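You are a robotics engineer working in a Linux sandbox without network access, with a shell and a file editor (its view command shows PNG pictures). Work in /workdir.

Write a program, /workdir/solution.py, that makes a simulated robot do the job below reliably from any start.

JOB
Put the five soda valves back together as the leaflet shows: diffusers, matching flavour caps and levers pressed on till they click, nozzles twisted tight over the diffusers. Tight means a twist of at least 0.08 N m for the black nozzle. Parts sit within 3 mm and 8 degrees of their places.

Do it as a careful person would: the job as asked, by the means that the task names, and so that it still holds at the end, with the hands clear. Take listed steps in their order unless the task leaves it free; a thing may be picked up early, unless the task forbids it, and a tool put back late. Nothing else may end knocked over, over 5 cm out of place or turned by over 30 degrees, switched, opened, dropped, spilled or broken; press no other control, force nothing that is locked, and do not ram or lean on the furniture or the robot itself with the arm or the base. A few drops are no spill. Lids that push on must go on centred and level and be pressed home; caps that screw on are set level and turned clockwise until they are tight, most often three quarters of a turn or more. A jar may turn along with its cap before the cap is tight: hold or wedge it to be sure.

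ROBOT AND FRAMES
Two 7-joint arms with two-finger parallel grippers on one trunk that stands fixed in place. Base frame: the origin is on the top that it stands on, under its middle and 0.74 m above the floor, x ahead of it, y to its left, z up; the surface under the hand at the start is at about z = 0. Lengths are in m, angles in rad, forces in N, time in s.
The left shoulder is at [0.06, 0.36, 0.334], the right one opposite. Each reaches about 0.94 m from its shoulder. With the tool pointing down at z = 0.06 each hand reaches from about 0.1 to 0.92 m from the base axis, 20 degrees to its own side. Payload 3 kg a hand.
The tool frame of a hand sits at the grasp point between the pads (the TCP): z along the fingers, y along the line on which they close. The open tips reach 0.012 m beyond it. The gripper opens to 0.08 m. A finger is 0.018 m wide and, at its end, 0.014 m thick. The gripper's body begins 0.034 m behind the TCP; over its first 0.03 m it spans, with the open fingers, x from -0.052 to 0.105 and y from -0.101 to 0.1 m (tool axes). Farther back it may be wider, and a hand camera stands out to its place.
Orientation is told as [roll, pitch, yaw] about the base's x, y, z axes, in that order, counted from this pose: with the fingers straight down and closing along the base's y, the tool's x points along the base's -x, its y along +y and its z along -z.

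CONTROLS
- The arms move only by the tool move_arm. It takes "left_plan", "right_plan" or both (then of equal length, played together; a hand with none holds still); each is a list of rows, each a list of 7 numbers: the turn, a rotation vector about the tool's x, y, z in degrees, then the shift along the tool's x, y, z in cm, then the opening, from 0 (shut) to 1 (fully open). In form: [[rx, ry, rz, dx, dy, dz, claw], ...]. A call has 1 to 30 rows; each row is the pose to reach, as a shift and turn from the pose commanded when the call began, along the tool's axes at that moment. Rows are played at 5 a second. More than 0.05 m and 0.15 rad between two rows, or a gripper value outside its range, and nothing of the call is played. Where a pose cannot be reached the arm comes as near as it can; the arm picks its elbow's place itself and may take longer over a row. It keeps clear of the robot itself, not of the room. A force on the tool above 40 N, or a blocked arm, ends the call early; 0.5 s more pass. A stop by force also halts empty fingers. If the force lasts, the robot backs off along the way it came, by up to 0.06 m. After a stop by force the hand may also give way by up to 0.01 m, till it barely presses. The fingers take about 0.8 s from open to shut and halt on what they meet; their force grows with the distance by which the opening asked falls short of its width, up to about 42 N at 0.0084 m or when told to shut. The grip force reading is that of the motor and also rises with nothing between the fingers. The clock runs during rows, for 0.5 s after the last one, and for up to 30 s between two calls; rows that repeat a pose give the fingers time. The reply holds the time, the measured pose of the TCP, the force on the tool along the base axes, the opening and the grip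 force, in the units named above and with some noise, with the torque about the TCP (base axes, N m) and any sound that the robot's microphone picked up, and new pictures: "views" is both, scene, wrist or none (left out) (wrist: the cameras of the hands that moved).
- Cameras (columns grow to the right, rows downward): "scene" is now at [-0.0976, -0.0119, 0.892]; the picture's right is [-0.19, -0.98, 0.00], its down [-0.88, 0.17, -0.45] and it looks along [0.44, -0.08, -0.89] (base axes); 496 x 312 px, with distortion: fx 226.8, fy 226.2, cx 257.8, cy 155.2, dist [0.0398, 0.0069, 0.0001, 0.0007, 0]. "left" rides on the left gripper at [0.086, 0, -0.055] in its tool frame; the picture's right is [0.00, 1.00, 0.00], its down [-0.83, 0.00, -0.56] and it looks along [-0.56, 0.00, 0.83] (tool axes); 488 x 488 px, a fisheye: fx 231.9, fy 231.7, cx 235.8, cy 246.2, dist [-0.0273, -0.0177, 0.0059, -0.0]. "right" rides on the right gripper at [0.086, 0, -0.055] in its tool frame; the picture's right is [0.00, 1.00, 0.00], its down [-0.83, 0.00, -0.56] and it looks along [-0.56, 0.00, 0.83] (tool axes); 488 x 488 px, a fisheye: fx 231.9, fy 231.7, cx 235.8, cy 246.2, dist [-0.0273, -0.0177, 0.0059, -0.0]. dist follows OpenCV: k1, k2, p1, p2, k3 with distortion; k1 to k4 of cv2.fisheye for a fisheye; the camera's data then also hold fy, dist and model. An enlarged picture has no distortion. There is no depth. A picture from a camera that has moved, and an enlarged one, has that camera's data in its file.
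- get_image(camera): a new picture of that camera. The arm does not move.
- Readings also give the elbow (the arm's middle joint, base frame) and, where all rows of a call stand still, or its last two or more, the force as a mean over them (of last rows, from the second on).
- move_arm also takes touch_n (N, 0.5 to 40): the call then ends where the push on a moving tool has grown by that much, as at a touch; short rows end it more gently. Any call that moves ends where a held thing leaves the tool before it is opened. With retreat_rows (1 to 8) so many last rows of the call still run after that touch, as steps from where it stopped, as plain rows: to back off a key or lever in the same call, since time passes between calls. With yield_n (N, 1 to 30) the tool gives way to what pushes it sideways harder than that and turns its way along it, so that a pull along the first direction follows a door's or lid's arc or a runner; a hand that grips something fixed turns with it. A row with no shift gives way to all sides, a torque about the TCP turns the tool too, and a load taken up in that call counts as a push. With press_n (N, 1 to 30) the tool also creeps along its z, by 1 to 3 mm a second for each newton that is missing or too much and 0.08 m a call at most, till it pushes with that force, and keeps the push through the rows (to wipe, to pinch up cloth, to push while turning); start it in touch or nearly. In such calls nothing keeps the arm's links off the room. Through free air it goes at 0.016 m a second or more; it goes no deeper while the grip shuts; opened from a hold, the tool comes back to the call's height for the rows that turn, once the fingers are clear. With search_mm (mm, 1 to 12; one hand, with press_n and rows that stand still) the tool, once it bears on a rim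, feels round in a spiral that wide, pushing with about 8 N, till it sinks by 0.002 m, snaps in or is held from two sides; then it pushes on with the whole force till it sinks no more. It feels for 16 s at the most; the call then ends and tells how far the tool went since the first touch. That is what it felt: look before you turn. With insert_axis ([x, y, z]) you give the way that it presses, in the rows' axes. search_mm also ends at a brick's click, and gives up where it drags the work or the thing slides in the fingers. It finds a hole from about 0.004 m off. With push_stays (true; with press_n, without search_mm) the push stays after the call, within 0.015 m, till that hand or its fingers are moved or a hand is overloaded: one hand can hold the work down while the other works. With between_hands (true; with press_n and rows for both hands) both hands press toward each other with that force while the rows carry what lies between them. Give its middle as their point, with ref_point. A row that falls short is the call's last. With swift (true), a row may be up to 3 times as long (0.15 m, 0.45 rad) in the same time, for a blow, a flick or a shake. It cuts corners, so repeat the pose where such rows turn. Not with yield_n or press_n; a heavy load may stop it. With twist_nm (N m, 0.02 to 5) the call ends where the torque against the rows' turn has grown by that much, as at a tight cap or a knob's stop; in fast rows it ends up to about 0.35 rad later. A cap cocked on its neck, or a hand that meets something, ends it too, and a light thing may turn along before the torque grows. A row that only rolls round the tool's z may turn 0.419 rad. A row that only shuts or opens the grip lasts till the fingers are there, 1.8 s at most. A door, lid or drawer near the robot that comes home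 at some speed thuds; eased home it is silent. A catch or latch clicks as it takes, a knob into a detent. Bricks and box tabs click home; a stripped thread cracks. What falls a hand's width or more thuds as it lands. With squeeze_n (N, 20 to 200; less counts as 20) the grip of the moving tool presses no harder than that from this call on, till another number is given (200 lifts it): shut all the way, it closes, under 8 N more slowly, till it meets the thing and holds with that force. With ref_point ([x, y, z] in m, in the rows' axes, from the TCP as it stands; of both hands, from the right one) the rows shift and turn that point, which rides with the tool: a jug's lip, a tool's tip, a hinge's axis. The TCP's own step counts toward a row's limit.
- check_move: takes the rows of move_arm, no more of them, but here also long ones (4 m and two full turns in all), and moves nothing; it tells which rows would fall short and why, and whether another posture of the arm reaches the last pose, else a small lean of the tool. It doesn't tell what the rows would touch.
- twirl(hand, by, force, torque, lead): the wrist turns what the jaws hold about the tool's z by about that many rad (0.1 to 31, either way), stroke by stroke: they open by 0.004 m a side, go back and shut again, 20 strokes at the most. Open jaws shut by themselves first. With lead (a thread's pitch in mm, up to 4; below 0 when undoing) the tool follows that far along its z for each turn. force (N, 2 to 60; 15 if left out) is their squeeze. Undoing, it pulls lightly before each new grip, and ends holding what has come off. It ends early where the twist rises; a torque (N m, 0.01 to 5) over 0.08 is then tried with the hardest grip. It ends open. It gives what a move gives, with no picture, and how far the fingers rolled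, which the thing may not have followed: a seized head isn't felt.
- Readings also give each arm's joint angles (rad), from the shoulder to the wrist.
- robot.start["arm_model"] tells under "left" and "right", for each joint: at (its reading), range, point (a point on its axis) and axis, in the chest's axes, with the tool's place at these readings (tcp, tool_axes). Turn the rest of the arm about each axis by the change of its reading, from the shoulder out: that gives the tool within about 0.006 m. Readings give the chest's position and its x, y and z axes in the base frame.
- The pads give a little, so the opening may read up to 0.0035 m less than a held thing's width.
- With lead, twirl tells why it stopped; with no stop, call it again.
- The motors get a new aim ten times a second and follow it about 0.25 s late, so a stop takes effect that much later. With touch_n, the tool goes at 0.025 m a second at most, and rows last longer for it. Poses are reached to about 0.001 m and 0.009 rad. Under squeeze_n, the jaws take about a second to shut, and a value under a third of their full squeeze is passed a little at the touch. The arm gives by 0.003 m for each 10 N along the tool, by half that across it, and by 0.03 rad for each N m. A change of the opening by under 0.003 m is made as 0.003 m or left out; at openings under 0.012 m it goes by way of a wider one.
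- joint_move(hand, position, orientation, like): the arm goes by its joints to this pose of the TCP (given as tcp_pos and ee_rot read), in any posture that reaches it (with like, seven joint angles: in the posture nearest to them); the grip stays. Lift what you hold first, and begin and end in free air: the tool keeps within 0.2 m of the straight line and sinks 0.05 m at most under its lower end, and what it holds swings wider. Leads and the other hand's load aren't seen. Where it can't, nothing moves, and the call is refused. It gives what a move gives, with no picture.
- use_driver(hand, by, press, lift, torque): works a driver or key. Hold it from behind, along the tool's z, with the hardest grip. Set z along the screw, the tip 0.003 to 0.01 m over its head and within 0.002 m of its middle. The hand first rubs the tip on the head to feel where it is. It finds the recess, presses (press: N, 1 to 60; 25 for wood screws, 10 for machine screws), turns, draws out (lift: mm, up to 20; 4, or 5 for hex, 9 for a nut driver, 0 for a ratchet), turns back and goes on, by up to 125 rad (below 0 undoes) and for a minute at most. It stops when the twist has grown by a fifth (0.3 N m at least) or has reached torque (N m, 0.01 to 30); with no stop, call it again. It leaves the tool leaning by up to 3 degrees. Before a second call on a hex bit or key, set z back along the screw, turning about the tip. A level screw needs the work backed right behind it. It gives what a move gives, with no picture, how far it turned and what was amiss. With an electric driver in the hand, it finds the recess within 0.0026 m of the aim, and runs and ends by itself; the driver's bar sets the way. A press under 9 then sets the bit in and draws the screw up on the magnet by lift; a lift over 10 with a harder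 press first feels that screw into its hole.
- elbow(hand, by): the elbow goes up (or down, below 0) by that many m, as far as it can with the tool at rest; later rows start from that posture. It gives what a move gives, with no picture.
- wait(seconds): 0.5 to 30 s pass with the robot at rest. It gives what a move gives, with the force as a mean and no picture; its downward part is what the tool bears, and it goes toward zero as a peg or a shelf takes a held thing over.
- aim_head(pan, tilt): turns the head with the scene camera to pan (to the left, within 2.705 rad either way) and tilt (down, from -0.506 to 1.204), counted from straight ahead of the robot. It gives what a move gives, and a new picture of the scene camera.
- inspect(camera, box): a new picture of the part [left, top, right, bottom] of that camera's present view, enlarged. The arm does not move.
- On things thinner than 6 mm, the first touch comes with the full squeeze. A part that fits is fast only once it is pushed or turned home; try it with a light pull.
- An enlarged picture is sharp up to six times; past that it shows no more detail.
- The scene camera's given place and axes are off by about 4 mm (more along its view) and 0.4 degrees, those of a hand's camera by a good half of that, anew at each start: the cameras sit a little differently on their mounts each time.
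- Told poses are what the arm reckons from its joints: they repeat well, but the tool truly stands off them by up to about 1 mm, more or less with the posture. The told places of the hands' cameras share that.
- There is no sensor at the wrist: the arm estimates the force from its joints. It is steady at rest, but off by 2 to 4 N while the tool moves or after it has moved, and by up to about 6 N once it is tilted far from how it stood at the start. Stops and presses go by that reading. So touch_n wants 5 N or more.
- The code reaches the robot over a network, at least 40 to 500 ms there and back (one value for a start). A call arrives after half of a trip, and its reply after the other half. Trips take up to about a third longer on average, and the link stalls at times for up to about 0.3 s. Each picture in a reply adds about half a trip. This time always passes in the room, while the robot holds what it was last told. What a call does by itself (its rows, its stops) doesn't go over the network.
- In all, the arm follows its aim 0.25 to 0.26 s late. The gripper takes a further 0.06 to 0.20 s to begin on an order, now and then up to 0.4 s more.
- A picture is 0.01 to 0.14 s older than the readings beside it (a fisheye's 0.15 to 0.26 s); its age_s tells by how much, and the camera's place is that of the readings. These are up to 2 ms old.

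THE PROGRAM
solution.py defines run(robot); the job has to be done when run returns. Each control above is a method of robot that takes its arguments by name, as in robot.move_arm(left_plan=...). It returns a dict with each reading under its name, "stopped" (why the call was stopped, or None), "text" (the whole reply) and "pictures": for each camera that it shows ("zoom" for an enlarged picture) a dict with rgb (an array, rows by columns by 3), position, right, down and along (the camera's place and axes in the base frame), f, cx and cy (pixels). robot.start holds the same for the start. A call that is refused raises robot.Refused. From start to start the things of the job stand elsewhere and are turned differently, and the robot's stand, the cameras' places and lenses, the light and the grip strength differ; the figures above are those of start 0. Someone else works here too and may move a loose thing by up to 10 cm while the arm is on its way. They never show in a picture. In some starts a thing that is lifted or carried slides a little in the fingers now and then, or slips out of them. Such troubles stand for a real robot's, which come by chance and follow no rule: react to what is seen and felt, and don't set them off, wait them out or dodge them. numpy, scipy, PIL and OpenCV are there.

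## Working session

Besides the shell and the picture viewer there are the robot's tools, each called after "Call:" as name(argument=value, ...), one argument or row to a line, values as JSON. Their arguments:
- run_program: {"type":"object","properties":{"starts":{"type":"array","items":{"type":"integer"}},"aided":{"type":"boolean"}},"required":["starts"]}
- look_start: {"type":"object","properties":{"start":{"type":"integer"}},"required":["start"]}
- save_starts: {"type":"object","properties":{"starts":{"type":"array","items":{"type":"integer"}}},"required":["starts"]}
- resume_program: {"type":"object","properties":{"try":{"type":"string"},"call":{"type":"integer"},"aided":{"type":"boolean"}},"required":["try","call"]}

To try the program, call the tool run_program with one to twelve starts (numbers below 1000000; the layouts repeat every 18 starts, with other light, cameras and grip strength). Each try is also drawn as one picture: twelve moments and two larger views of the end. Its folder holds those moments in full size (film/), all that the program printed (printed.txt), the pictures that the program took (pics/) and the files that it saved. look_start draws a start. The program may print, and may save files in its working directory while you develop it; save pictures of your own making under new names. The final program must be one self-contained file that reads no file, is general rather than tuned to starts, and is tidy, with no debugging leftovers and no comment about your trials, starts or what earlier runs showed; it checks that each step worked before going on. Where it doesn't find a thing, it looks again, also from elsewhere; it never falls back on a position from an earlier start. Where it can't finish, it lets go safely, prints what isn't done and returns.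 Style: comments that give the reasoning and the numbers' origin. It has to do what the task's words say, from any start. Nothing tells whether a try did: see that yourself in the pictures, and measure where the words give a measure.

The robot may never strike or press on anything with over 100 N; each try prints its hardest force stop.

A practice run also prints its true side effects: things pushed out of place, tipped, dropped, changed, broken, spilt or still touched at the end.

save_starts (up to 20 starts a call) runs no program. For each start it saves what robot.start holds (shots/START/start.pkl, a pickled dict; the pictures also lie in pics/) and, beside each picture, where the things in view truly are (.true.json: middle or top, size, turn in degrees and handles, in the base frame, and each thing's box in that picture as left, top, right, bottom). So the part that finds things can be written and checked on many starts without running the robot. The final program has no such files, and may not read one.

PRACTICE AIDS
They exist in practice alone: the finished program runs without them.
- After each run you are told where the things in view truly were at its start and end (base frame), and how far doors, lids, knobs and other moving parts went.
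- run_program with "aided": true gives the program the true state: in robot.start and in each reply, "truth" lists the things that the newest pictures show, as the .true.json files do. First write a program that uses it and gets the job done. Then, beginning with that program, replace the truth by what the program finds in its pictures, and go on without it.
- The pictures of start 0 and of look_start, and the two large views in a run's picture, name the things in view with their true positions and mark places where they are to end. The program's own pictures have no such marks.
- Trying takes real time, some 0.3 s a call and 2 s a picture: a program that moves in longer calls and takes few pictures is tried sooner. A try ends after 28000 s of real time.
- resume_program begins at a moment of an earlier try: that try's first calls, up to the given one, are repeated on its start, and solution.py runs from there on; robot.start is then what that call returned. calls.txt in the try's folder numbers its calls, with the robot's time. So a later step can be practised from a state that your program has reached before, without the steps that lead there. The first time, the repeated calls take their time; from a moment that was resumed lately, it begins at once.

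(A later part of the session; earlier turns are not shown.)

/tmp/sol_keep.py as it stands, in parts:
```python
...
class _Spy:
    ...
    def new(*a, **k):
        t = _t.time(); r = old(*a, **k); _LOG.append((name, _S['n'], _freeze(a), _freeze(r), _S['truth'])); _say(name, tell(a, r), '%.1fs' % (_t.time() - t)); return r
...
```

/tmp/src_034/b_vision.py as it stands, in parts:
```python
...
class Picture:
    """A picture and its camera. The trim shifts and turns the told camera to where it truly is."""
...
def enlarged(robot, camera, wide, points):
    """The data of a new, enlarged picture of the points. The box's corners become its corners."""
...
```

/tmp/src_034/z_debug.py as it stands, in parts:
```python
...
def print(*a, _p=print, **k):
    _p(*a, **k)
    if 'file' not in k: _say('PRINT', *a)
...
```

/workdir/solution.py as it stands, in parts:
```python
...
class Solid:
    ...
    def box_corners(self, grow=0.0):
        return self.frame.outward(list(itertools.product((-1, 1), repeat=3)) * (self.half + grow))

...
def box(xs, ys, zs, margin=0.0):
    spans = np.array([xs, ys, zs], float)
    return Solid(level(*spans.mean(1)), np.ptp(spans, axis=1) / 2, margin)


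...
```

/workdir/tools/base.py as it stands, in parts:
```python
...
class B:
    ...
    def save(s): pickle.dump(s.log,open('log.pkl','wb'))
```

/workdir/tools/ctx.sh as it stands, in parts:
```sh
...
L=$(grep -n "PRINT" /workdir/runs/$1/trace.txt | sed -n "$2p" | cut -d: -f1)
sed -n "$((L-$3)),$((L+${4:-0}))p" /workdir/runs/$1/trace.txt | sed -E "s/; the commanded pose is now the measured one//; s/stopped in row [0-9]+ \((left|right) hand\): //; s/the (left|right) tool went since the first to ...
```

```bash
cd /workdir; for d in 032_start86 033_start85; do echo == $d; grep -n -B7 -A3 "passed its limit" runs/$d/trace.txt | sed -E "s/; the commanded pose is now the measured one//; s/   +/ /g; s/, / /g" | cut -c1-330; done; grep -l "passed its limit" runs/0[23]*/trace.txt | wc -l; ls -d runs/0[23]*/trace.txt | wc -l; grep -h "passed its limit" runs/0[23]*/trace.txt | grep -v PRINT | sed -E 's/^\[[^]]*\] +\. //' | cut -c1-100
```

```text
== 032_start86
165-[216 355s] . move_ l {'touch_n': 12} [0.3148 -0.0944 0.1065] [0.002 0.134 0.004] [-0.4 1.2 0.8] 0.017 j3 -0.016 el 0.6059  
166-[217 357s] . move_ l {'touch_n': 12} [0.3157 -0.0936 0.089] [0.0 0.143 0.003] [0.0 0.4 1.3] 0.017 j3 -0.005 el 0.5979  
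167-[218 358s] . move_ l {'touch_n': 12} [0.3149 -0.0948 0.0887] [0.002 0.143 0.003] [0.8 1.5 0.9] 0.017 j3 -0.005 el 0.5982  
168-[219 361s] . move_ l {'press_n': 6} [0.3151 -0.0948 0.0818] [0.002 0.143 0.003] [-2.3 2.4 5.7] 0.017 j3 -0.002 el 0.5951  
169-[220 363s] . move_ l {'press_n': 8} [0.3151 -0.0947 0.0817] [0.002 0.143 0.003] [-3.0 3.3 8.0] 0.017 j3 -0.002 el 0.5951  
170-[221 365s] . move_ l {'press_n': 16} [0.3153 -0.0948 0.0815] [0.002 0.143 0.003] [-5.1 6.3 17.4] 0.017 j3 -0.003 el 0.5939  
171-[222 366s] . move_ l {'press_n': 22} [0.3161 -0.0947 0.0794] [0.002 0.141 0.005] [-2.1 7.5 19.8] 0.017 j3 -0.003 el 0.5941  
172:[223 367s] . move_ l {'press_n': 28} [0.316 -0.0942 0.0698] [0.0 0.143 0.003] [0.6 0.3 4.0] 0.0166 j3 0.002 el 0.589 ['stopped in row 4 (left hand): the force on the tool passed its limit at 40 N (the readings are from after the stop)'] 
173-[224 369s] . move_ l {'press_n': 6} [0.316 -0.0943 0.0695] [0.0 0.143 0.003] [0.5 1.1 5.8] 0.0166 j3 0.002 el 0.589  
174-[225 370s] . move_ l {'touch_n': 12} [0.3161 -0.094 0.0801] [0.002 0.143 0.003] [0.1 1.5 0.1] 0.0166 j3 0.0 el 0.5939  
175-[226 373s] . move_ l {'touch_n': 12} [0.321 -0.0935 0.1447] [0.002 0.143 0.003] [-0.1 -0.6 0.8] 0.0166 j3 -0.012 el 0.6191  
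== 033_start85
245-[314 523s] . move_ l  [0.3659 0.2066 0.0709] [0.0 0.004 0.522] [0.6 1.1 1.6] 0.0442 j3 0.03 el 0.6421  
246-[315 525s] . move_ l  [0.3656 0.2065 0.136] [0.0 0.004 0.522] [0.8 0.8 0.2] 0.0442 j3 0.037 el 0.6601  
247-[316 525s] fit_seated black nozzle [0.3659 0.2063 0.0744] sup 0.84 moved [-0. 0.1  2.9] axis [0. 0. 1.] vs truth [0.9 0.3 0.4] tilt 0 black nozzle 0.2s
248-[317 527s] . move_ l  [0.3656 0.2064 0.136] [0.0 0.004 0.522] [0.8 0.9 0.2] 0.0442 j3 0.037 el 0.6601  
249-[318 528s] . joint l  [0.3658 0.2064 0.1368] [0.0 0.004 0.522] [0.5 0.9 0.1] 0.0442 j3 0.037 el 0.6599  
250-[321 529s] fit_block [0.02 0.02 0.  ] 0.1s
251-[322 533s] . move_ l {'touch_n': 12} [0.3662 0.206 0.0726] [-0.002 -0.002 0.522] [0.4 0.8 1.9] 0.0442 j3 0.04 el 0.6429  
252:[323 540s] . twirl l {'by': 9 'force': 30 'torque': 0.22 'lead': 4} [0.3645 0.2058 0.0698] [0.002 0.0 -2.684] [-0.4 0.1 2.3] 0.0333 j3 0.466 el 0.641 ['stopped: the force on the tool passed its limit at 40 N (the readings are from after the stop)' 'fingers rolled: 2.88' 'strokes: 2'] the force on the tool passed its limit at
253-[324 542s] . move_ l  [0.3645 0.2058 0.0698] [0.002 0.0 -2.684] [0.2 0.5 2.4] 0.0442 j3 0.466 el 0.641  
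254-[325 544s] . move_ l  [0.3646 0.2057 0.1347] [0.002 0.0 -2.684] [0.7 0.2 0.4] 0.0442 j3 0.559 el 0.658  
255-[326 544s] fit_seated black nozzle [0.366  0.2061 0.0719] sup 0.86 moved [-0. 0. 0.2] axis [0. 0. 1.] vs truth [ 1. 0.1 -0.1] tilt 0 black nozzle 0.2s
12
86
move_ l  [0.3652, -0.2656, 0.0775] [0.002, -0.19, 0.522] [1.3, -3.2, 0.2] 0.0325 j3 -0.082 el 0.497 
move_ l  [0.3654, -0.2658, 0.0803] [0.007, -0.192, 0.522] [-0.6, -2.2, -0.1] 0.0322 j3 -0.08 el 0.49
move_ l  [0.366, -0.2653, 0.0893] [0.007, -0.192, 0.52] [-0.9, 2.1, 3.0] 0.0322 j3 -0.08 el 0.5021 [
move_ l  [0.3661, -0.2655, 0.105] [0.007, -0.192, 0.522] [-2.0, 3.4, 5.3] 0.0254 j3 -0.08 el 0.51 ['
joint r  [0.4019, -0.398, 0.107] [0.065, 0.707, -2.63] [-1.7, 1.9, 0.3] 0.0339 j3 -0.051 el 0.6541 [
joint r  [0.4092, -0.3955, 0.1079] [0.08, 0.73, -2.586] [1.2, 0.8, 2.2] 0.0339 j3 -0.061 el 0.6541 [
joint r  [0.4092, -0.3964, 0.1079] [0.08, 0.731, -2.585] [-1.0, 2.2, 2.4] 0.0339 j3 -0.056 el 0.6541
joint r  [0.4099, -0.3955, 0.1075] [0.085, 0.728, -2.587] [-1.8, 1.1, 5.6] 0.0339 j3 -0.059 el 0.654
joint r  [0.4089, -0.3968, 0.1077] [0.084, 0.728, -2.583] [0.2, 2.5, 3.5] 0.0343 j3 -0.054 el 0.6541
joint r  [0.4036, -0.3974, 0.1072] [0.071, 0.712, -2.616] [-0.5, 0.8, -0.3] 0.0339 j3 -0.045 el 0.65
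joint r  [0.4081, -0.3964, 0.1077] [0.091, 0.721, -2.58] [0.8, 2.5, 6.3] 0.0343 j3 -0.061 el 0.6538 
joint r  [0.4093, -0.3959, 0.1077] [0.078, 0.726, -2.59] [-1.3, 0.7, 1.2] 0.0343 j3 -0.058 el 0.6539
joint r  [0.4092, -0.396, 0.1076] [0.091, 0.723, -2.578] [0.2, 2.4, 4.9] 0.0343 j3 -0.058 el 0.6539 
joint r  [0.4055, -0.3965, 0.1073] [0.072, 0.712, -2.613] [-1.2, 1.1, -1.3] 0.0343 j3 -0.065 el 0.65
joint r  [0.41, -0.3954, 0.1078] [0.089, 0.724, -2.578] [1.1, 0.6, 5.0] 0.0339 j3 -0.054 el 0.6539 [
joint r  [0.4101, -0.3958, 0.108] [0.08, 0.726, -2.583] [-1.4, 1.7, 6.8] 0.0339 j3 -0.061 el 0.6541 
move_ r {'touch_n': 12} [0.3632, -0.3789, 0.0189] [0.0, 0.698, 1.592] [2.2, 0.3, 2.2] 0.0378 j3 -0.0
twirl l {'by': 9, 'force': 30, 'torque': 0.22, 'lead': 4} [0.366, -0.0657, 0.0695] [0.0, 0.006, -2.6
move_ l {'touch_n': 12} [0.4238, 0.0945, 0.0318] [-0.002, 0.002, -2.412] [1.5, 1.2, -0.7] 0.0342 j3 
move_ l {'touch_n': 12} [0.4246, 0.0943, 0.0321] [-0.002, -0.002, -2.421] [1.9, 0.8, -0.6] 0.0342 j3
move_ l {'touch_n': 12} [0.4245, 0.0951, 0.0318] [-0.004, -0.002, -2.419] [1.4, 0.4, -0.6] 0.0342 j3
move_ l  [0.2792, -0.0743, 0.0192] [0.002, -0.143, 0.004] [1.0, 0.6, 1.2] 0.0233 j3 -0.058 el 0.5759
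move_ l {'touch_n': 12} [0.2791, -0.074, 0.0191] [0.0, -0.143, 0.007] [1.1, 2.2, 0.6] 0.0278 j3 -0.0
move_ l  [0.2795, -0.0743, 0.0192] [0.0, -0.14, 0.0] [-0.2, 0.7, -0.2] 0.0166 j3 -0.077 el 0.5761 ['
joint r  [0.3232, -0.4495, 0.4594] [-0.007, 0.386, -0.016] [-1.4, 2.9, 0.8] 0.08 j3 0.0 el 0.6381 ['
joint r  [0.3822, -0.4499, 0.4022] [-0.004, 0.4, 0.0] [-0.7, -0.5, -0.9] 0.08 j3 0.009 el 0.655 ['st
joint r  [0.3102, -0.4498, 0.4368] [-0.012, 0.382, -0.009] [-2.3, 3.5, -0.3] 0.08 j3 0.005 el 0.6321
joint r  [0.3791, -0.4506, 0.4238] [-0.019, 0.389, 0.004] [-0.1, -1.3, -1.8] 0.08 j3 0.014 el 0.6541
joint r  [0.298, -0.4494, 0.4203] [0.002, 0.386, -0.004] [-0.3, 0.3, -0.7] 0.08 j3 -0.007 el 0.6258 
joint r  [0.3704, -0.4492, 0.4508] [0.002, 0.398, -0.019] [-0.1, -1.8, -1.4] 0.08 j3 -0.007 el 0.652
joint r  [0.3627, -0.449, 0.466] [0.005, 0.391, -0.016] [-0.4, 1.4, -1.1] 0.08 j3 -0.01 el 0.651 ['s
move_ r {'touch_n': 12} [0.3979, -0.3044, 0.0187] [-0.005, 0.0, -0.115] [-0.4, -1.5, 2.0] 0.0367 j3 
move_ r {'touch_n': 12} [0.394, -0.3041, 0.0181] [0.0, -0.002, -0.101] [-0.5, -0.9, 3.7] 0.0367 j3 -
move_ r  [0.3857, -0.3025, 0.0127] [-0.002, -0.002, -0.117] [-1.1, -0.4, 1.2] 0.0315 j3 -0.005 el 0.
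move_ l  [0.3345, -0.2285, 0.0123] [0.002, 0.0, 0.195] [2.0, -0.4, -0.4] 0.034 j3 0.01 el 0.4969 ['s
move_ l  [0.3552, -0.0928, 0.0845] [0.0, 0.016, 1.744] [-0.4, -2.0, -1.1] 0.0328 j3 0.171 el 0.5919 
move_ l {'press_n': 28} [0.316, -0.0942, 0.0698] [0.0, 0.143, 0.003] [0.6, 0.3, 4.0] 0.0166 j3 0.002
twirl l {'by': 9, 'force': 30, 'torque': 0.22, 'lead': 4} [0.3645, 0.2058, 0.0698] [0.002, 0.0, -2.6
```

```bash
cd /workdir; cat > tools/sheet.py <<'E'
import sys,glob,os
from PIL import Image, ImageDraw
d,a,b=sys.argv[1],int(sys.argv[2]),int(sys.argv[3])
only=sys.argv[4] if len(sys.argv)>4 else ''
fs=[p for p in glob.glob(f'runs/{d}/pics/*{only}.png') if a<=int(os.path.basename(p).split('_')[0])<=b]
fs.sort(key=lambda p:int(os.path.basename(p).split('_')[0]))
S=230;C=7
M=Image.new('RGB',(S*C,S*((len(fs)+C-1)//C)))
for i,p in enumerate(fs):
    c=Image.open(p).convert('RGB').resize((S,S),Image.LANCZOS)
    ImageDraw.Draw(c).text((3,3),os.path.basename(p)[:-4],fill='yellow')
    M.paste(c,(S*(i%C),S*(i//C)))
M.save('/tmp/sheet.png'); print(len(fs))
E
python3 tools/sheet.py 034_start207 640 850 zoom
```

```text
27
```

View /tmp/sheet.png

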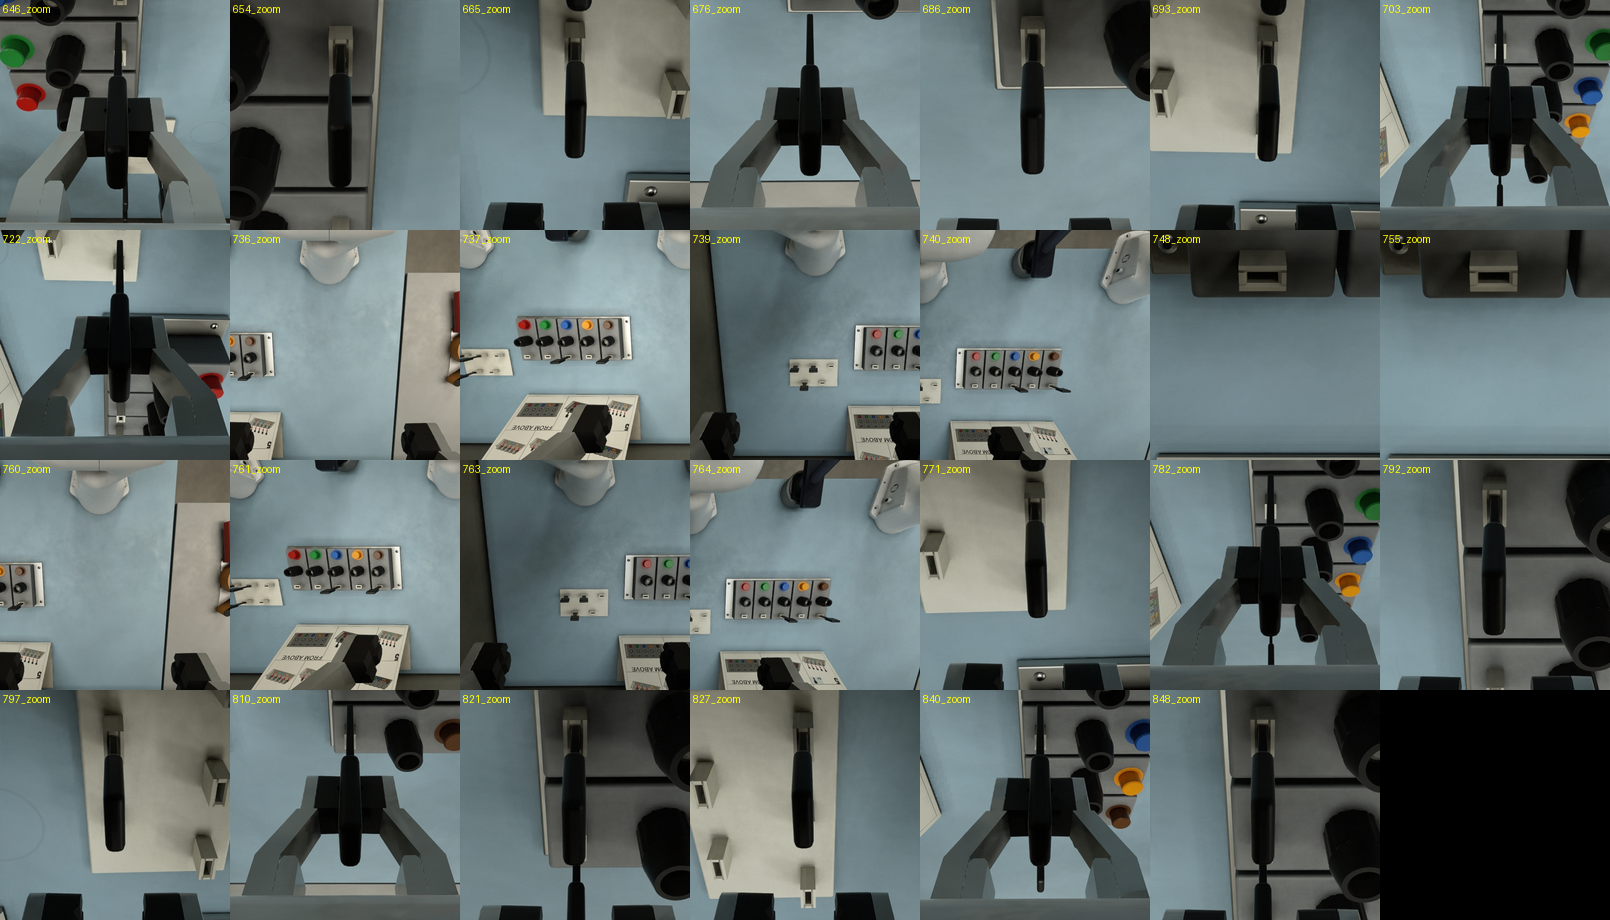

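```bash
cd /workdir; python3 tools/sheet.py 035_start210 660 1100 zoom; awk '$1>=650 && $1<=685' runs/034_start207/calls.txt | tr '\n' ';'
```

```text
56
650 1084.7 s move_arm;651 1087.4 s move_arm;652 1105.4 s move_arm;653 1106.9 s move_arm;654 1108.4 s move_arm;655 1109.9 s move_arm;656 1111.5 s move_arm;657 1112.7 s move_arm;658 1113.9 s move_arm;659 1115.1 s move_arm;660 1118.7 s move_arm;661 1120.0 s joint_move;662 1121.7 s joint_move;663 1123.0 s joint_move;664 1124.2 s wait;665 1124.5 s check_move;666 1124.7 s inspect;667 1127.6 s move_arm;668 1128.8 s move_arm;669 1131.5 s move_arm;670 1135.9 s move_arm;671 1139.8 s move_arm;672 1141.4 s move_arm;673 1143.2 s move_arm;674 1144.2 s joint_move;675 1145.9 s joint_move;676 1147.7 s joint_move;677 1149.4 s joint_move;678 1150.6 s wait;679 1152.3 s move_arm;680 1152.5 s inspect;681 1152.9 s inspect;682 1154.5 s move_arm;683 1154.7 s inspect;684 1155.0 s inspect;685 1159.5 s move_arm;
```

View /tmp/sheet.png

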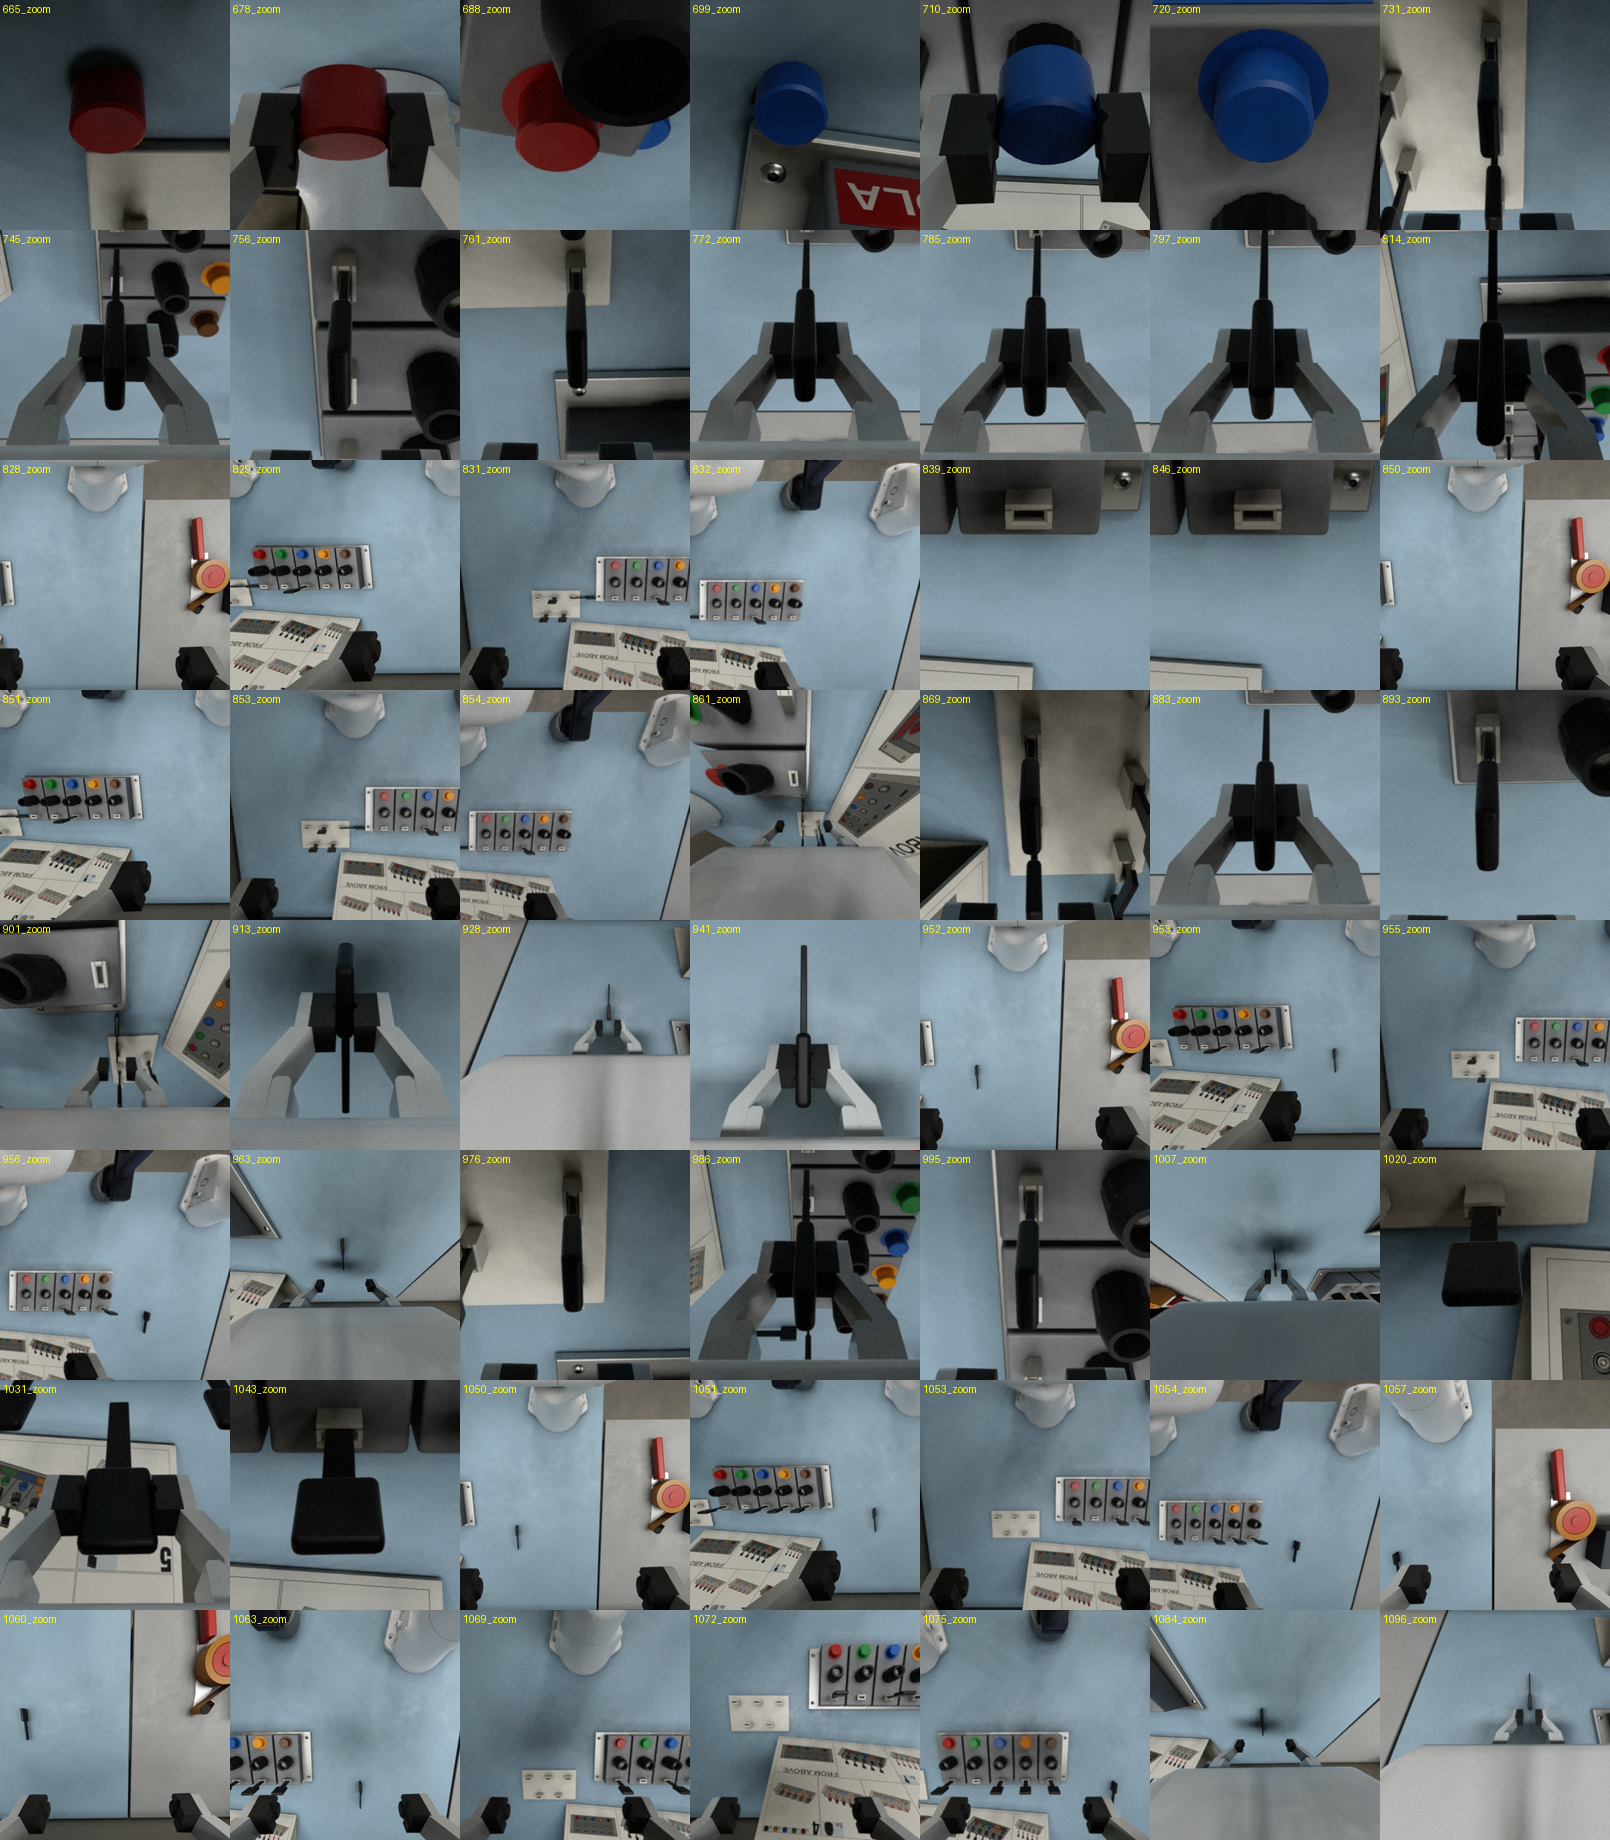

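```bash
cd /workdir; awk '$1>=695 && $1<=775' runs/035_start210/calls.txt | sed 's/ s / /; s/move_arm/m/; s/joint_move/j/' | tr '\n' ';'; echo; cat runs/035_start210/pics/772_zoom.json; grep -n "def fit_held" -B3 -A45 src/b_vision.py; grep -n "LEVER" src/a_model.py
```

```text
695 1280.8 m;696 1282.4 m;697 1284.0 m;698 1285.8 m;699 1286.1 inspect;700 1287.7 m;701 1289.8 j;702 1291.2 wait;703 1291.5 check_move;704 1291.8 inspect;705 1292.4 check_move;706 1293.6 m;707 1295.9 m;708 1297.1 m;709 1298.9 m;710 1300.9 j;711 1303.0 j;712 1304.3 wait;713 1304.6 check_move;714 1305.0 get_image;715 1305.5 inspect;716 1308.1 m;717 1309.6 m;718 1312.4 m;719 1329.7 m;720 1331.3 m;721 1332.9 m;722 1334.5 m;723 1336.1 m;724 1337.5 m;725 1341.1 m;726 1341.4 get_image;727 1341.9 inspect;728 1344.8 m;729 1346.3 m;730 1349.2 m;731 1356.1 m;732 1357.7 m;733 1359.3 m;734 1360.9 m;735 1362.5 m;736 1363.8 m;737 1367.5 m;738 1367.8 get_image;739 1368.3 inspect;740 1371.0 m;741 1372.5 m;742 1375.3 m;743 1394.5 m;744 1396.1 m;745 1397.7 m;746 1399.3 m;747 1401.0 m;748 1402.2 m;749 1405.9 m;750 1407.2 j;751 1409.7 j;752 1411.4 j;753 1412.8 wait;754 1413.1 check_move;755 1413.4 inspect;756 1417.2 m;757 1418.5 m;758 1421.4 m;759 1442.2 m;760 1446.2 m;761 1447.8 m;762 1449.7 m;763 1451.2 j;764 1453.1 j;765 1454.9 j;766 1456.8 j;767 1458.1 wait;768 1459.5 m;769 1459.8 inspect;770 1460.3 inspect;771 1462.1 m;772 1462.4 inspect;773 1462.9 inspect;774 1467.2 m;775 1469.3 j;
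{"position": [0.4163, -0.0784, 0.2406], "right": [-1.0, 0.0004, -0.0008], "down": [-0.0001, 0.8259, 0.5639], "along": [0.0008, 0.5639, -0.8259], "f": 507.6, "cx": 255.2, "cy": 52.8, "age_s": 0.252}511-    return max(results, key=lambda result: result[1])
512-
513-
514:def fit_held(picture, part, tool):
515-    """A part that may have slid down between the pads."""
516-    across, nearby = tool.axes[:, 1], span(0.0012, 0.0012)
517-    ways = np.array([-UP, np.cross(across, UP), across])
518-
519-    def attempt(slides):
520-        seen, support = fit_part(picture, part, lambda v: level(*v @ ways) @ part.frame,
521-                                 [slides, nearby, 0.7 * nearby], [0.001 + max(slides), 0.001, 0.001])
522-        return support, ways @ (seen.middle - part.middle)
523-
524-    # From here, a slide under 0.0025 cannot be told from a small error in the part's distance.
525-    # That distance was seen better while the part stood, so it is kept.
526-    support, shift = attempt(nearby)
527-    results = [(support + 0.05, shift * [0, 0, 1])]
528-    for middle in (0.006, 0.014, 0.022):
529-        support, shift = attempt(middle + span(0.0036, 0.0012))
530-        if shift[0] > 0.0025:
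531-            results.append((support, shift * [1, 0, 1]))
532-    support, shift = max(results, key=lambda result: result[0])
533-    return part.within(level(*shift @ ways)), support
215:LEVER = Kind('lever', 'black', 0.014, 0.088, 0.072, 0.052, 0.066, BLOCK_TOP)
216:ORDER = (DIFFUSER, NOZZLE, CAP, LEVER)      # the leaflet's
219:LEVER_BOXES = (box((-0.0056, 0.0056), (-0.0022, 0.0022), (0, 0.054)),
221:LEVER_ROUNDINGS = (0.0008, 0.0024)
222:LEVER_BALANCE = 0.059       # the centre of the two boxes' volume, from the foot
245:        spin = level(yaw=np.pi / 2 if self.kind is LEVER and not on_edge else 0.0)
261:        return self.frame.outward(LEVER_BOXES[1].frame.origin if self.kind is LEVER else UP * self.kind.height / 2)
275:        return self.kind is LEVER and self.tilt == UPRIGHT
280:        return self.kind is LEVER and abs(self.frame.axes[2, 0]) > 0.7
300:        shapes = LEVER_BOXES if kind is LEVER else [cylinder(0, 0, kind.radius, (0, kind.height))]
306:        if self.kind is LEVER:
307:            stem, paddle = map(box_outline, LEVER_BOXES, [own_eye] * 2, LEVER_ROUNDINGS)
308:            edges = np.vstack([stem[in_sight(stem[:, :3], own_eye, LEVER_BOXES[1:])], paddle])
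334:                   box((0.046, 0.057), (y - 0.0095, y + 0.0095), (0, LEVER.mouth), 0.002)]
```

```bash
cd /workdir; cat src/a_model.py
```

```text
"""Put five soda valves together in the leaflet's order: diffusers, nozzles, caps, levers.

The hand cameras map the table from above and are calibrated on the block's coloured rings.
Each part is measured from close by before it is gripped, again in the fingers just before it
is fitted, and a last time on its seat. Hand, grip and way are chosen against a model of all
that stands around. One arm works at a time while the other waits high above its shoulder.

Lengths are in m and angles in rad, in the base frame unless said otherwise.
"""
import copy
import itertools
from collections import Counter
from contextlib import suppress
from dataclasses import dataclass, replace
from functools import cache, cached_property

import cv2
import numpy as np
from scipy.optimize import least_squares, linear_sum_assignment
from scipy.spatial.transform import Rotation

UP = np.array([0.0, 0.0, 1.0])


class Setback(Exception):
    """A step did not work; the job takes a new look and goes on from what it sees."""


class Barred(Setback):
    """A step cannot be done as planned, but nothing has been upset."""


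# ---------------------------------------------------------------------------------- geometry

def about_z(angle):
    c, s = np.cos(angle), np.sin(angle)
    return np.array([[c, -s, 0], [s, c, 0], [0, 0, 1]])


def about_y(angle):
    c, s = np.cos(angle), np.sin(angle)
    return np.array([[c, 0, s], [0, 1, 0], [-s, 0, c]])


def unit(vectors):
    return vectors / (np.linalg.norm(vectors, axis=-1, keepdims=True) + 1e-12)


def heading(vector):
    return np.arctan2(vector[1], vector[0])


@dataclass(frozen=True, eq=False)
class Frame:
    """A place and three axes (the columns)."""
    origin: np.ndarray
    axes: np.ndarray

    def __matmul__(self, inner):
        return Frame(self.outward(inner.origin), self.axes @ inner.axes)

    def outward(self, points):
        return np.asarray(points) @ self.axes.T + self.origin

    def inward(self, points):
        return (np.asarray(points) - self.origin) @ self.axes

    def inverse(self):
        return Frame(-self.origin @ self.axes, self.axes.T)


def level(x=0.0, y=0.0, z=0.0, yaw=0.0):
    return Frame(np.array([x, y, z], float), about_z(yaw))


def tilted(angle):
    return Frame(np.zeros(3), about_y(angle))


@dataclass(frozen=True, eq=False)
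class Solid:
    """A box about a frame. Rounding its z edges fully makes it a cylinder."""
    frame: Frame
    half: np.ndarray
    margin: float = 0.0         # how far to keep off it, by how well its place is known
    rounding: float = 0.0

    def within(self, frame):
        return replace(self, frame=frame @ self.frame)

    def distance(self, points):
        over = np.abs(self.frame.inward(points)) - self.half
        flat = over[:, :2] + self.rounding
        side = np.hypot(*np.maximum(flat, 0).T) + np.minimum(flat.max(1), 0) - self.rounding
        both = np.stack([side, over[:, 2]])
        return np.hypot(*np.maximum(both, 0)) + np.minimum(both.max(0), 0)

    def box_corners(self, grow=0.0):
        return self.frame.outward(list(itertools.product((-1, 1), repeat=3)) * (self.half + grow))

    @cached_property
    def bounds(self):
        return self.box_corners().min(0), self.box_corners().max(0)

    def corners(self, grow=0.0):
        angles = np.radians(np.arange(1, 360, 30))
        rim = np.c_[np.cos(angles), np.sin(angles)]
        rim = np.sign(rim) * (self.half[:2] - self.rounding) + rim * (self.rounding + grow)
        return self.frame.outward([[*xy, z] for xy in rim for z in (-self.half[2], self.half[2])])

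    def skin(self, spacing):
        ticks = [np.linspace(-1, 1, int(2 * h / spacing) + 2) for h in self.half]
        lattice = np.stack(np.meshgrid(*ticks), -1).reshape(-1, 3)
        return self.frame.outward(lattice[np.abs(lattice).max(1) == 1] * self.half)


def box(xs, ys, zs, margin=0.0):
    spans = np.array([xs, ys, zs], float)
    return Solid(level(*spans.mean(1)), np.ptp(spans, axis=1) / 2, margin)


def cylinder(x, y, radius, zs, margin=0.0):
    half = np.array([radius, radius, (zs[1] - zs[0]) / 2])
    return Solid(level(x, y, np.mean(zs)), half, margin, radius)


# Edges are arrays of points along them, each row with its direction: x, y, z, dx, dy, dz.

ALL_ROUND = np.linspace(0, 2 * np.pi, 40, endpoint=False)


def circle_edge(radius, z, angles=ALL_ROUND):
    c, s = np.cos(angles), np.sin(angles)
    return np.c_[radius * c, radius * s, np.full_like(c, z), -s, c, 0 * c]


def line_edge(start, end, spacing=0.002):
    start, way = np.asarray(start), np.subtract(end, start)
    count = max(2, int(np.linalg.norm(way) / spacing))
    shares = (np.arange(count) + 0.5) / count
    return np.c_[start + shares[:, None] * way, np.tile(unit(way), (count, 1))]


def turned_edges(profile, eye):
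    """The edges that a convex turned shape, given as (z, radius) pairs, shows to the eye."""
    away, bearing = np.hypot(eye[0], eye[1]), heading(eye)
    angles = ALL_ROUND
    edges, facing = [], [np.full(len(angles), eye[2] < profile[0][0])]
    for (z0, r0), (z1, r1) in itertools.pairwise(profile):
        graze = (r0 + (r1 - r0) * (eye[2] - z0) / (z1 - z0)) / away
        facing.append(np.cos(angles - bearing) > graze)
        if abs(graze) < 1:
            for angle in bearing + np.arccos(graze) * np.array([-1, 1]):
                edges.append(line_edge(about_z(angle) @ [r0, 0, z0], about_z(angle) @ [r1, 0, z1]))
    facing.append(np.full(len(angles), eye[2] > profile[-1][0]))
    for k, (z, radius) in enumerate(profile):
        # The rims at the ends are sharp; a bend in between shows only where it is the outline.
        sharp = k in (0, len(profile) - 1)
        shown = facing[k] | facing[k + 1] if sharp else facing[k] ^ facing[k + 1]
        edges.append(circle_edge(radius, z, angles[shown]))
    return np.vstack(edges)


def box_outline(solid, eye, rounding):
    """The rounded edges of a box between a face that the eye sees and one that it does not."""
    edges, core, own_eye = [], solid.half - rounding, solid.frame.inward(eye)
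    for along, first, second in itertools.product(range(3), (-1, 1), (-1, 1)):
        a, b = (along + 1) % 3, (along + 2) % 3
        if (own_eye[a] * first > core[a]) != (own_eye[b] * second > core[b]):
            middle, way = np.zeros(3), np.eye(3)[along] * core
            middle[a], middle[b] = first * core[a], second * core[b]
            out = unit(np.cross(way, own_eye - middle))
            middle += rounding * out * np.sign(out @ middle)
            # Short edges get as many points as long ones: they alone tell a lengthwise shift.
            edges.append(line_edge(*solid.frame.outward([middle - way, middle + way]), core[along] / 6))
    return np.vstack(edges)


def in_sight(points, eye, solids):
    """Which of the points none of the solids hides from the eye."""
    steps = np.arange(0.003, 0.1, 0.003)    # shorter than the thinnest solid, a lever's stem, is thick
    rays = (points[:, None] + unit(eye - points)[:, None] * steps[:, None]).reshape(-1, 3)
    free = np.ones(len(rays), bool)
    for solid in solids:
        free &= solid.distance(rays) > 0
    return free.reshape(len(points), -1).all(1)


# ------------------------------------------------------------------------ the things of the job
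# All sizes were measured in enlarged pictures from the calibrated hand cameras. A part's frame
# lies in the middle of its foot, with z toward its top; a lever's x runs along its paddle.

@dataclass(frozen=True, eq=False)
class Kind:
    name: str
    colour: str | None      # a cap has that of its flavour
    radius: float
    height: float
    grip: float             # where the TCP holds it, above its foot
    row: float              # its seat's place on the valve, behind the pin
    mouth: float            # the height at which its foot meets the pin, boss, stud or slot
    seat: float             # the height of its foot when it is home
    profile: tuple = ()     # the turned body, as (z, radius)
    bore: float = 0.0       # the radius of the hole in its foot


BLOCK_TOP = 0.050
BLOCK_BODY = box((-0.070, 0.070), (-0.168, 0.168), (0, BLOCK_TOP), 0.001)
VALVE_YS = np.arange(-2, 3) * 0.068
RING_RADIUS = 0.0168
DIFFUSER = Kind('diffuser', 'white', 0.009, 0.022, 0.015, 0.0, 0.067, 0.056, ((0, 0.009), (0.0168, 0.009)), 0.0035)
NOZZLE = Kind('nozzle', 'black', 0.017, 0.043, 0.018, 0.0, 0.056, BLOCK_TOP,
              ((0, 0.0166), (0.026, 0.0166), (0.043, 0.0125)), 0.0135)
CAP = Kind('cap', None, 0.012, 0.017, 0.015, -0.052, 0.059, BLOCK_TOP, ((0, 0.012), (0.016, 0.012)), 0.007)
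LEVER = Kind('lever', 'black', 0.014, 0.088, 0.072, 0.052, 0.066, BLOCK_TOP)
ORDER = (DIFFUSER, NOZZLE, CAP, LEVER)      # the leaflet's
DIFFUSER_NUB = ((0.017, 0.0055), (0.0197, 0.0055), (0.0222, 0.0035))
NOZZLE_SPOUT = 0.0095
LEVER_BOXES = (box((-0.0056, 0.0056), (-0.0022, 0.0022), (0, 0.054)),
               box((-0.0135, 0.0135), (-0.0038, 0.0038), (0.054, 0.088)))
LEVER_ROUNDINGS = (0.0008, 0.0024)
LEVER_BALANCE = 0.059       # the centre of the two boxes' volume, from the foot
RACK_TOP, SOCKET_DEPTH = 0.006, 0.02
RACK_PLATE = box((-0.053, 0.053), (-0.088, 0.088), (0, RACK_TOP), 0.001)    # with 0.003 for the map's error
RACK_SOCKETS = ((-0.03, 0.06), (-0.03, 0.0), (-0.03, -0.06), (0.03, 0.03), (0.03, -0.03))
LEAFLET_WIDTH, LEAFLET_LENGTH, LEAFLET_LEAN = 0.42, 0.31, np.radians(25)
# Hue (degrees) and strength of the flavours' colours; see misfits().
FLAVOURS = {'red': (0, 1.1), 'orange': (-30, 1.55), 'brown': (-17, 0.2),
            'green': (-138, 0.8), 'blue': (105, 0.9)}
UPRIGHT, LYING, UPSIDE_DOWN = 0, 90, 180
TABLE_TINT = (0.73, 1.0, 1.3)       # the pale blue top against white things, in linear light


@dataclass(frozen=True, eq=False)
class Part:
    kind: Kind
    colour: str
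    frame: Frame

    def within(self, frame):
        return replace(self, frame=frame @ self.frame)

    def resting(self, spot, tilt=UPRIGHT, on_edge=False):
        """With its middle over a level spot, tilted by so many degrees toward the spot's x."""
        spin = level(yaw=np.pi / 2 if self.kind is LEVER and not on_edge else 0.0)
        part = replace(self, frame=tilted(np.radians(tilt)) @ spin)
        return part.within(spot @ level(-part.middle[0], 0, -part.bottom))

    def twin_among(self, parts):
        """The same part in another map, if it is there; a map is good to about 0.004."""
        return next((part for part in parts
                     if part.name == self.name and np.hypot(*(part.middle - self.middle)[:2]) < 0.008), None)

    @property
    def name(self):
        return f'{self.colour} {self.kind.name}'

    @property
    def middle(self):
        """The middle of its bulk, which for a lever is the paddle."""
        return self.frame.outward(LEVER_BOXES[1].frame.origin if self.kind is LEVER else UP * self.kind.height / 2)

    @property
    def axis(self):
        return self.frame.axes[:, 2]

    @property
    def tilt(self):
        """To the nearest quarter turn: UPRIGHT, LYING or UPSIDE_DOWN."""
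        return 90 * round(np.arccos(np.clip(self.axis[2], -1, 1)) * 2 / np.pi)

    @property
    def in_rack(self):
        """Said of a loose part: a lever does not stand by itself."""
        return self.kind is LEVER and self.tilt == UPRIGHT

    @property
    def on_edge(self):
        """A lever may come to lie on the narrow side of its paddle."""
        return self.kind is LEVER and abs(self.frame.axes[2, 0]) > 0.7

    @property
    def bottom(self):
        return self.corners()[:, 2].min()

    @property
    def width(self):
        """In the tool's frame: along the line on which the fingers close, where they hold it."""
        held = min(self.solids(), key=lambda solid: solid.distance(np.zeros((1, 3))))
        return np.ptp(held.corners()[:, 1])

    def corners(self):
        return np.vstack([solid.corners() for solid in self.solids()])

    def skin(self):
        return np.vstack([solid.skin(0.004) for solid in self.solids()])

    def solids(self, margin=0.0):
        kind = self.kind
        shapes = LEVER_BOXES if kind is LEVER else [cylinder(0, 0, kind.radius, (0, kind.height))]
        return [replace(shape, margin=margin).within(self.frame) for shape in shapes]

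    def edges(self, eye, screens=()):
        """The edges that it shows to the eye past the screens, in its own frame."""
        own_eye = self.frame.inward(eye)
        if self.kind is LEVER:
            stem, paddle = map(box_outline, LEVER_BOXES, [own_eye] * 2, LEVER_ROUNDINGS)
            edges = np.vstack([stem[in_sight(stem[:, :3], own_eye, LEVER_BOXES[1:])], paddle])
        else:
            edges = turned_edges(self.kind.profile, own_eye)
        if self.kind is DIFFUSER:
            nub = turned_edges(DIFFUSER_NUB, own_eye)[::3]
            body = cylinder(0, 0, DIFFUSER.radius, (0, DIFFUSER_NUB[0][0]))
            edges = np.vstack([edges, nub[in_sight(nub[:, :3], own_eye, [body])]])
        if self.kind is NOZZLE and own_eye[2] > NOZZLE.height:
            edges = np.vstack([edges, circle_edge(NOZZLE_SPOUT, NOZZLE.height)])
        if self.kind.bore and own_eye[2] < 0:
            edges = np.vstack([edges, circle_edge(self.kind.bore, 0)])
        return edges[in_sight(self.frame.outward(edges[:, :3]), eye, screens)]


def seat_of(kind, valve):
    """A part's home in the block's frame, which lies on the table under the middle pin."""
    return level(kind.row, VALVE_YS[valve], kind.seat, np.pi / 2)


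def block_solids():
    """Foot plate and body, then each valve's stud, boss, pin and slot."""
    solids = [box((-0.078, 0.078), (-0.193, 0.193), (0, 0.006), 0.001), BLOCK_BODY]
    for y in VALVE_YS:
        solids += [cylinder(CAP.row, y, 0.006, (0, CAP.mouth), 0.001),
                   cylinder(0, y, 0.0122, (0, NOZZLE.mouth), 0.001),
                   cylinder(0, y, 0.003, (0, DIFFUSER.mouth), 0.003),
                   box((0.046, 0.057), (y - 0.0095, y + 0.0095), (0, LEVER.mouth), 0.002)]
    return solids


def rack_solids():
    return [RACK_PLATE] + [box((x - 0.007, x + 0.007), (y - 0.011, y + 0.011), (0, RACK_TOP + SOCKET_DEPTH), 0.004)
                           for x, y in RACK_SOCKETS]


def leaflet_solids():
    """The sheet and the room for its prop; the frame lies in the middle of the lower edge."""
    ys = (-LEAFLET_WIDTH / 2, LEAFLET_WIDTH / 2)
    sheet = box((0, 0.01), ys, (0, LEAFLET_LENGTH), 0.012)
    return [sheet.within(tilted(LEAFLET_LEAN)),
            box((0.05, 0.17), ys, (0, 0.09), 0.008), box((0.09, 0.16), ys, (0, 0.18), 0.008)]


def robot_solids():
    """The head's post and the arms' feet, with the room that the robot itself keeps round them.
    The data sheet puts the shoulders at x = 0.06 and y = +-0.36."""
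    solids = [cylinder(0, 0, 0.06, (0, 0.15), 0.005), cylinder(0, 0, 0.04, (0, 0.55), 0.005)]
    for y in (-0.36, 0.36):
        solids += [cylinder(0.06, y, radius, zs, 0.003) for radius, zs in
                   ((0.089, (0, 0.04)), (0.096, (0.043, 0.137)), (0.075, (0.14, 0.40)))]
    return solids


HAND_IN_VIEW = 7        # so many of the hand's solids show in its own camera: fingers and palm


def hand_solids(gap):
    """The hand in its tool frame: from the data sheet and from pictures of it from the side."""
    solids = []
    for side in (-1, 1):
        # A finger: the pad, then two steps for the crank that leads outward behind it.
        for inner, outer, zs in ((0, 0.014, (-0.011, 0.0115)), (0.009, 0.020, (-0.019, -0.011)),
                                 (0.012, 0.026, (-0.035, -0.019))):
            solids.append(box((-0.0095, 0.0095), side * (gap / 2 + np.array([inner, outer])), zs))
    camera = Solid(Frame(np.array([0.092, 0, -0.068]), about_y(-0.6)), np.full(3, 0.0135))
    return solids + [box((-0.022, 0.022), (-0.102, 0.102), (-0.060, -0.0345)),
                     box((-0.032, 0.032), (-0.104, 0.104), (-0.155, -0.060)),
                     box((-0.053, -0.028), (-0.018, 0.018), (-0.087, -0.046)),
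                     box((0.030, 0.080), (-0.006, 0.006), (-0.100, -0.072)), camera]
```

```bash
cd /workdir; cp solution.py /tmp/final_034.py; awk '$1>=636 && $1<=652' runs/034_start207/calls.txt | sed 's/ s / /; s/move_arm/m/; s/joint_move/j/' | tr '\n' ';'; grep -n "^def enlarged" -A16 src/b_vision.py
cat > tools/probe_lever.py <<'E'

def run(robot):
    import pickle
    np.set_printoptions(precision=4, suppress=True, linewidth=200)
    r = robot.start
    print({k: v for k, v in r.items() if k.startswith(('right_tcp', 'right_ee', 'right_finger', 'left_tcp', 'left_ee', 'right_grip'))})
    tcp = np.array(r['right_tcp_pos'])
    pts = tcp + box((-0.05, 0.05), (-0.05, 0.05), (-0.15, 0.03)).box_corners()
    out = {'start': {k: v for k, v in r.items() if k != 'pictures'}}
    for cam in ('right', 'left', 'scene'):
        rep = robot.get_image(camera=cam)
        for t in rep.get('truth') or []:
            if 'lever' in t['name'] and t['centre'][2] > 0.1: print(cam, t)
        wide = Picture(rep['pictures'][cam])
        out[cam] = rep['pictures'][cam], rep.get('truth')
        try: out[cam + '_zoom'] = enlarged(robot, cam, wide, pts)
        except Exception as e: print(cam, e)
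    pickle.dump(out, open('probe.pkl', 'wb'))
E
cat /tmp/final_034.py tools/probe_lever.py > solution.py
```

```text
636 1068.9 wait;637 1069.1 check_move;638 1069.3 inspect;639 1069.8 check_move;640 1071.7 m;641 1073.8 m;642 1075.0 m;643 1076.7 m;644 1078.5 j;645 1079.7 wait;646 1079.9 check_move;647 1080.1 get_image;648 1080.5 inspect;649 1083.3 m;650 1084.7 m;651 1087.4 m;652 1105.4 m;59:def enlarged(robot, camera, wide, points):
60-    """The data of a new, enlarged picture of the points. The box's corners become its corners."""
61-    rays = wide.camera.inward(points)
62-    rays /= np.maximum(rays[:, 2:], 0.01)
63-    corners = wide.project(wide.camera.outward([rays.min(0), rays.max(0)]))
64-    frame = np.clip(corners + 0.5, 0, wide.size).round(1)
65-    try:
66-        return robot.inspect(camera=camera, box=frame.ravel().tolist())['pictures']['zoom']
67-    except robot.Refused as refusal:
68-        raise Setback(f'out of the view of the {camera} camera: {refusal}') from refusal
69-
70-
71-def sample(image, pixels):
72-    flat = pixels.reshape(len(pixels), -1, 2).astype(np.float32)
73-    values = cv2.remap(image, flat, None, cv2.INTER_LINEAR, borderMode=cv2.BORDER_REPLICATE)
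74-    return values.reshape(pixels.shape[:-1] + image.shape[2:])
75-
```

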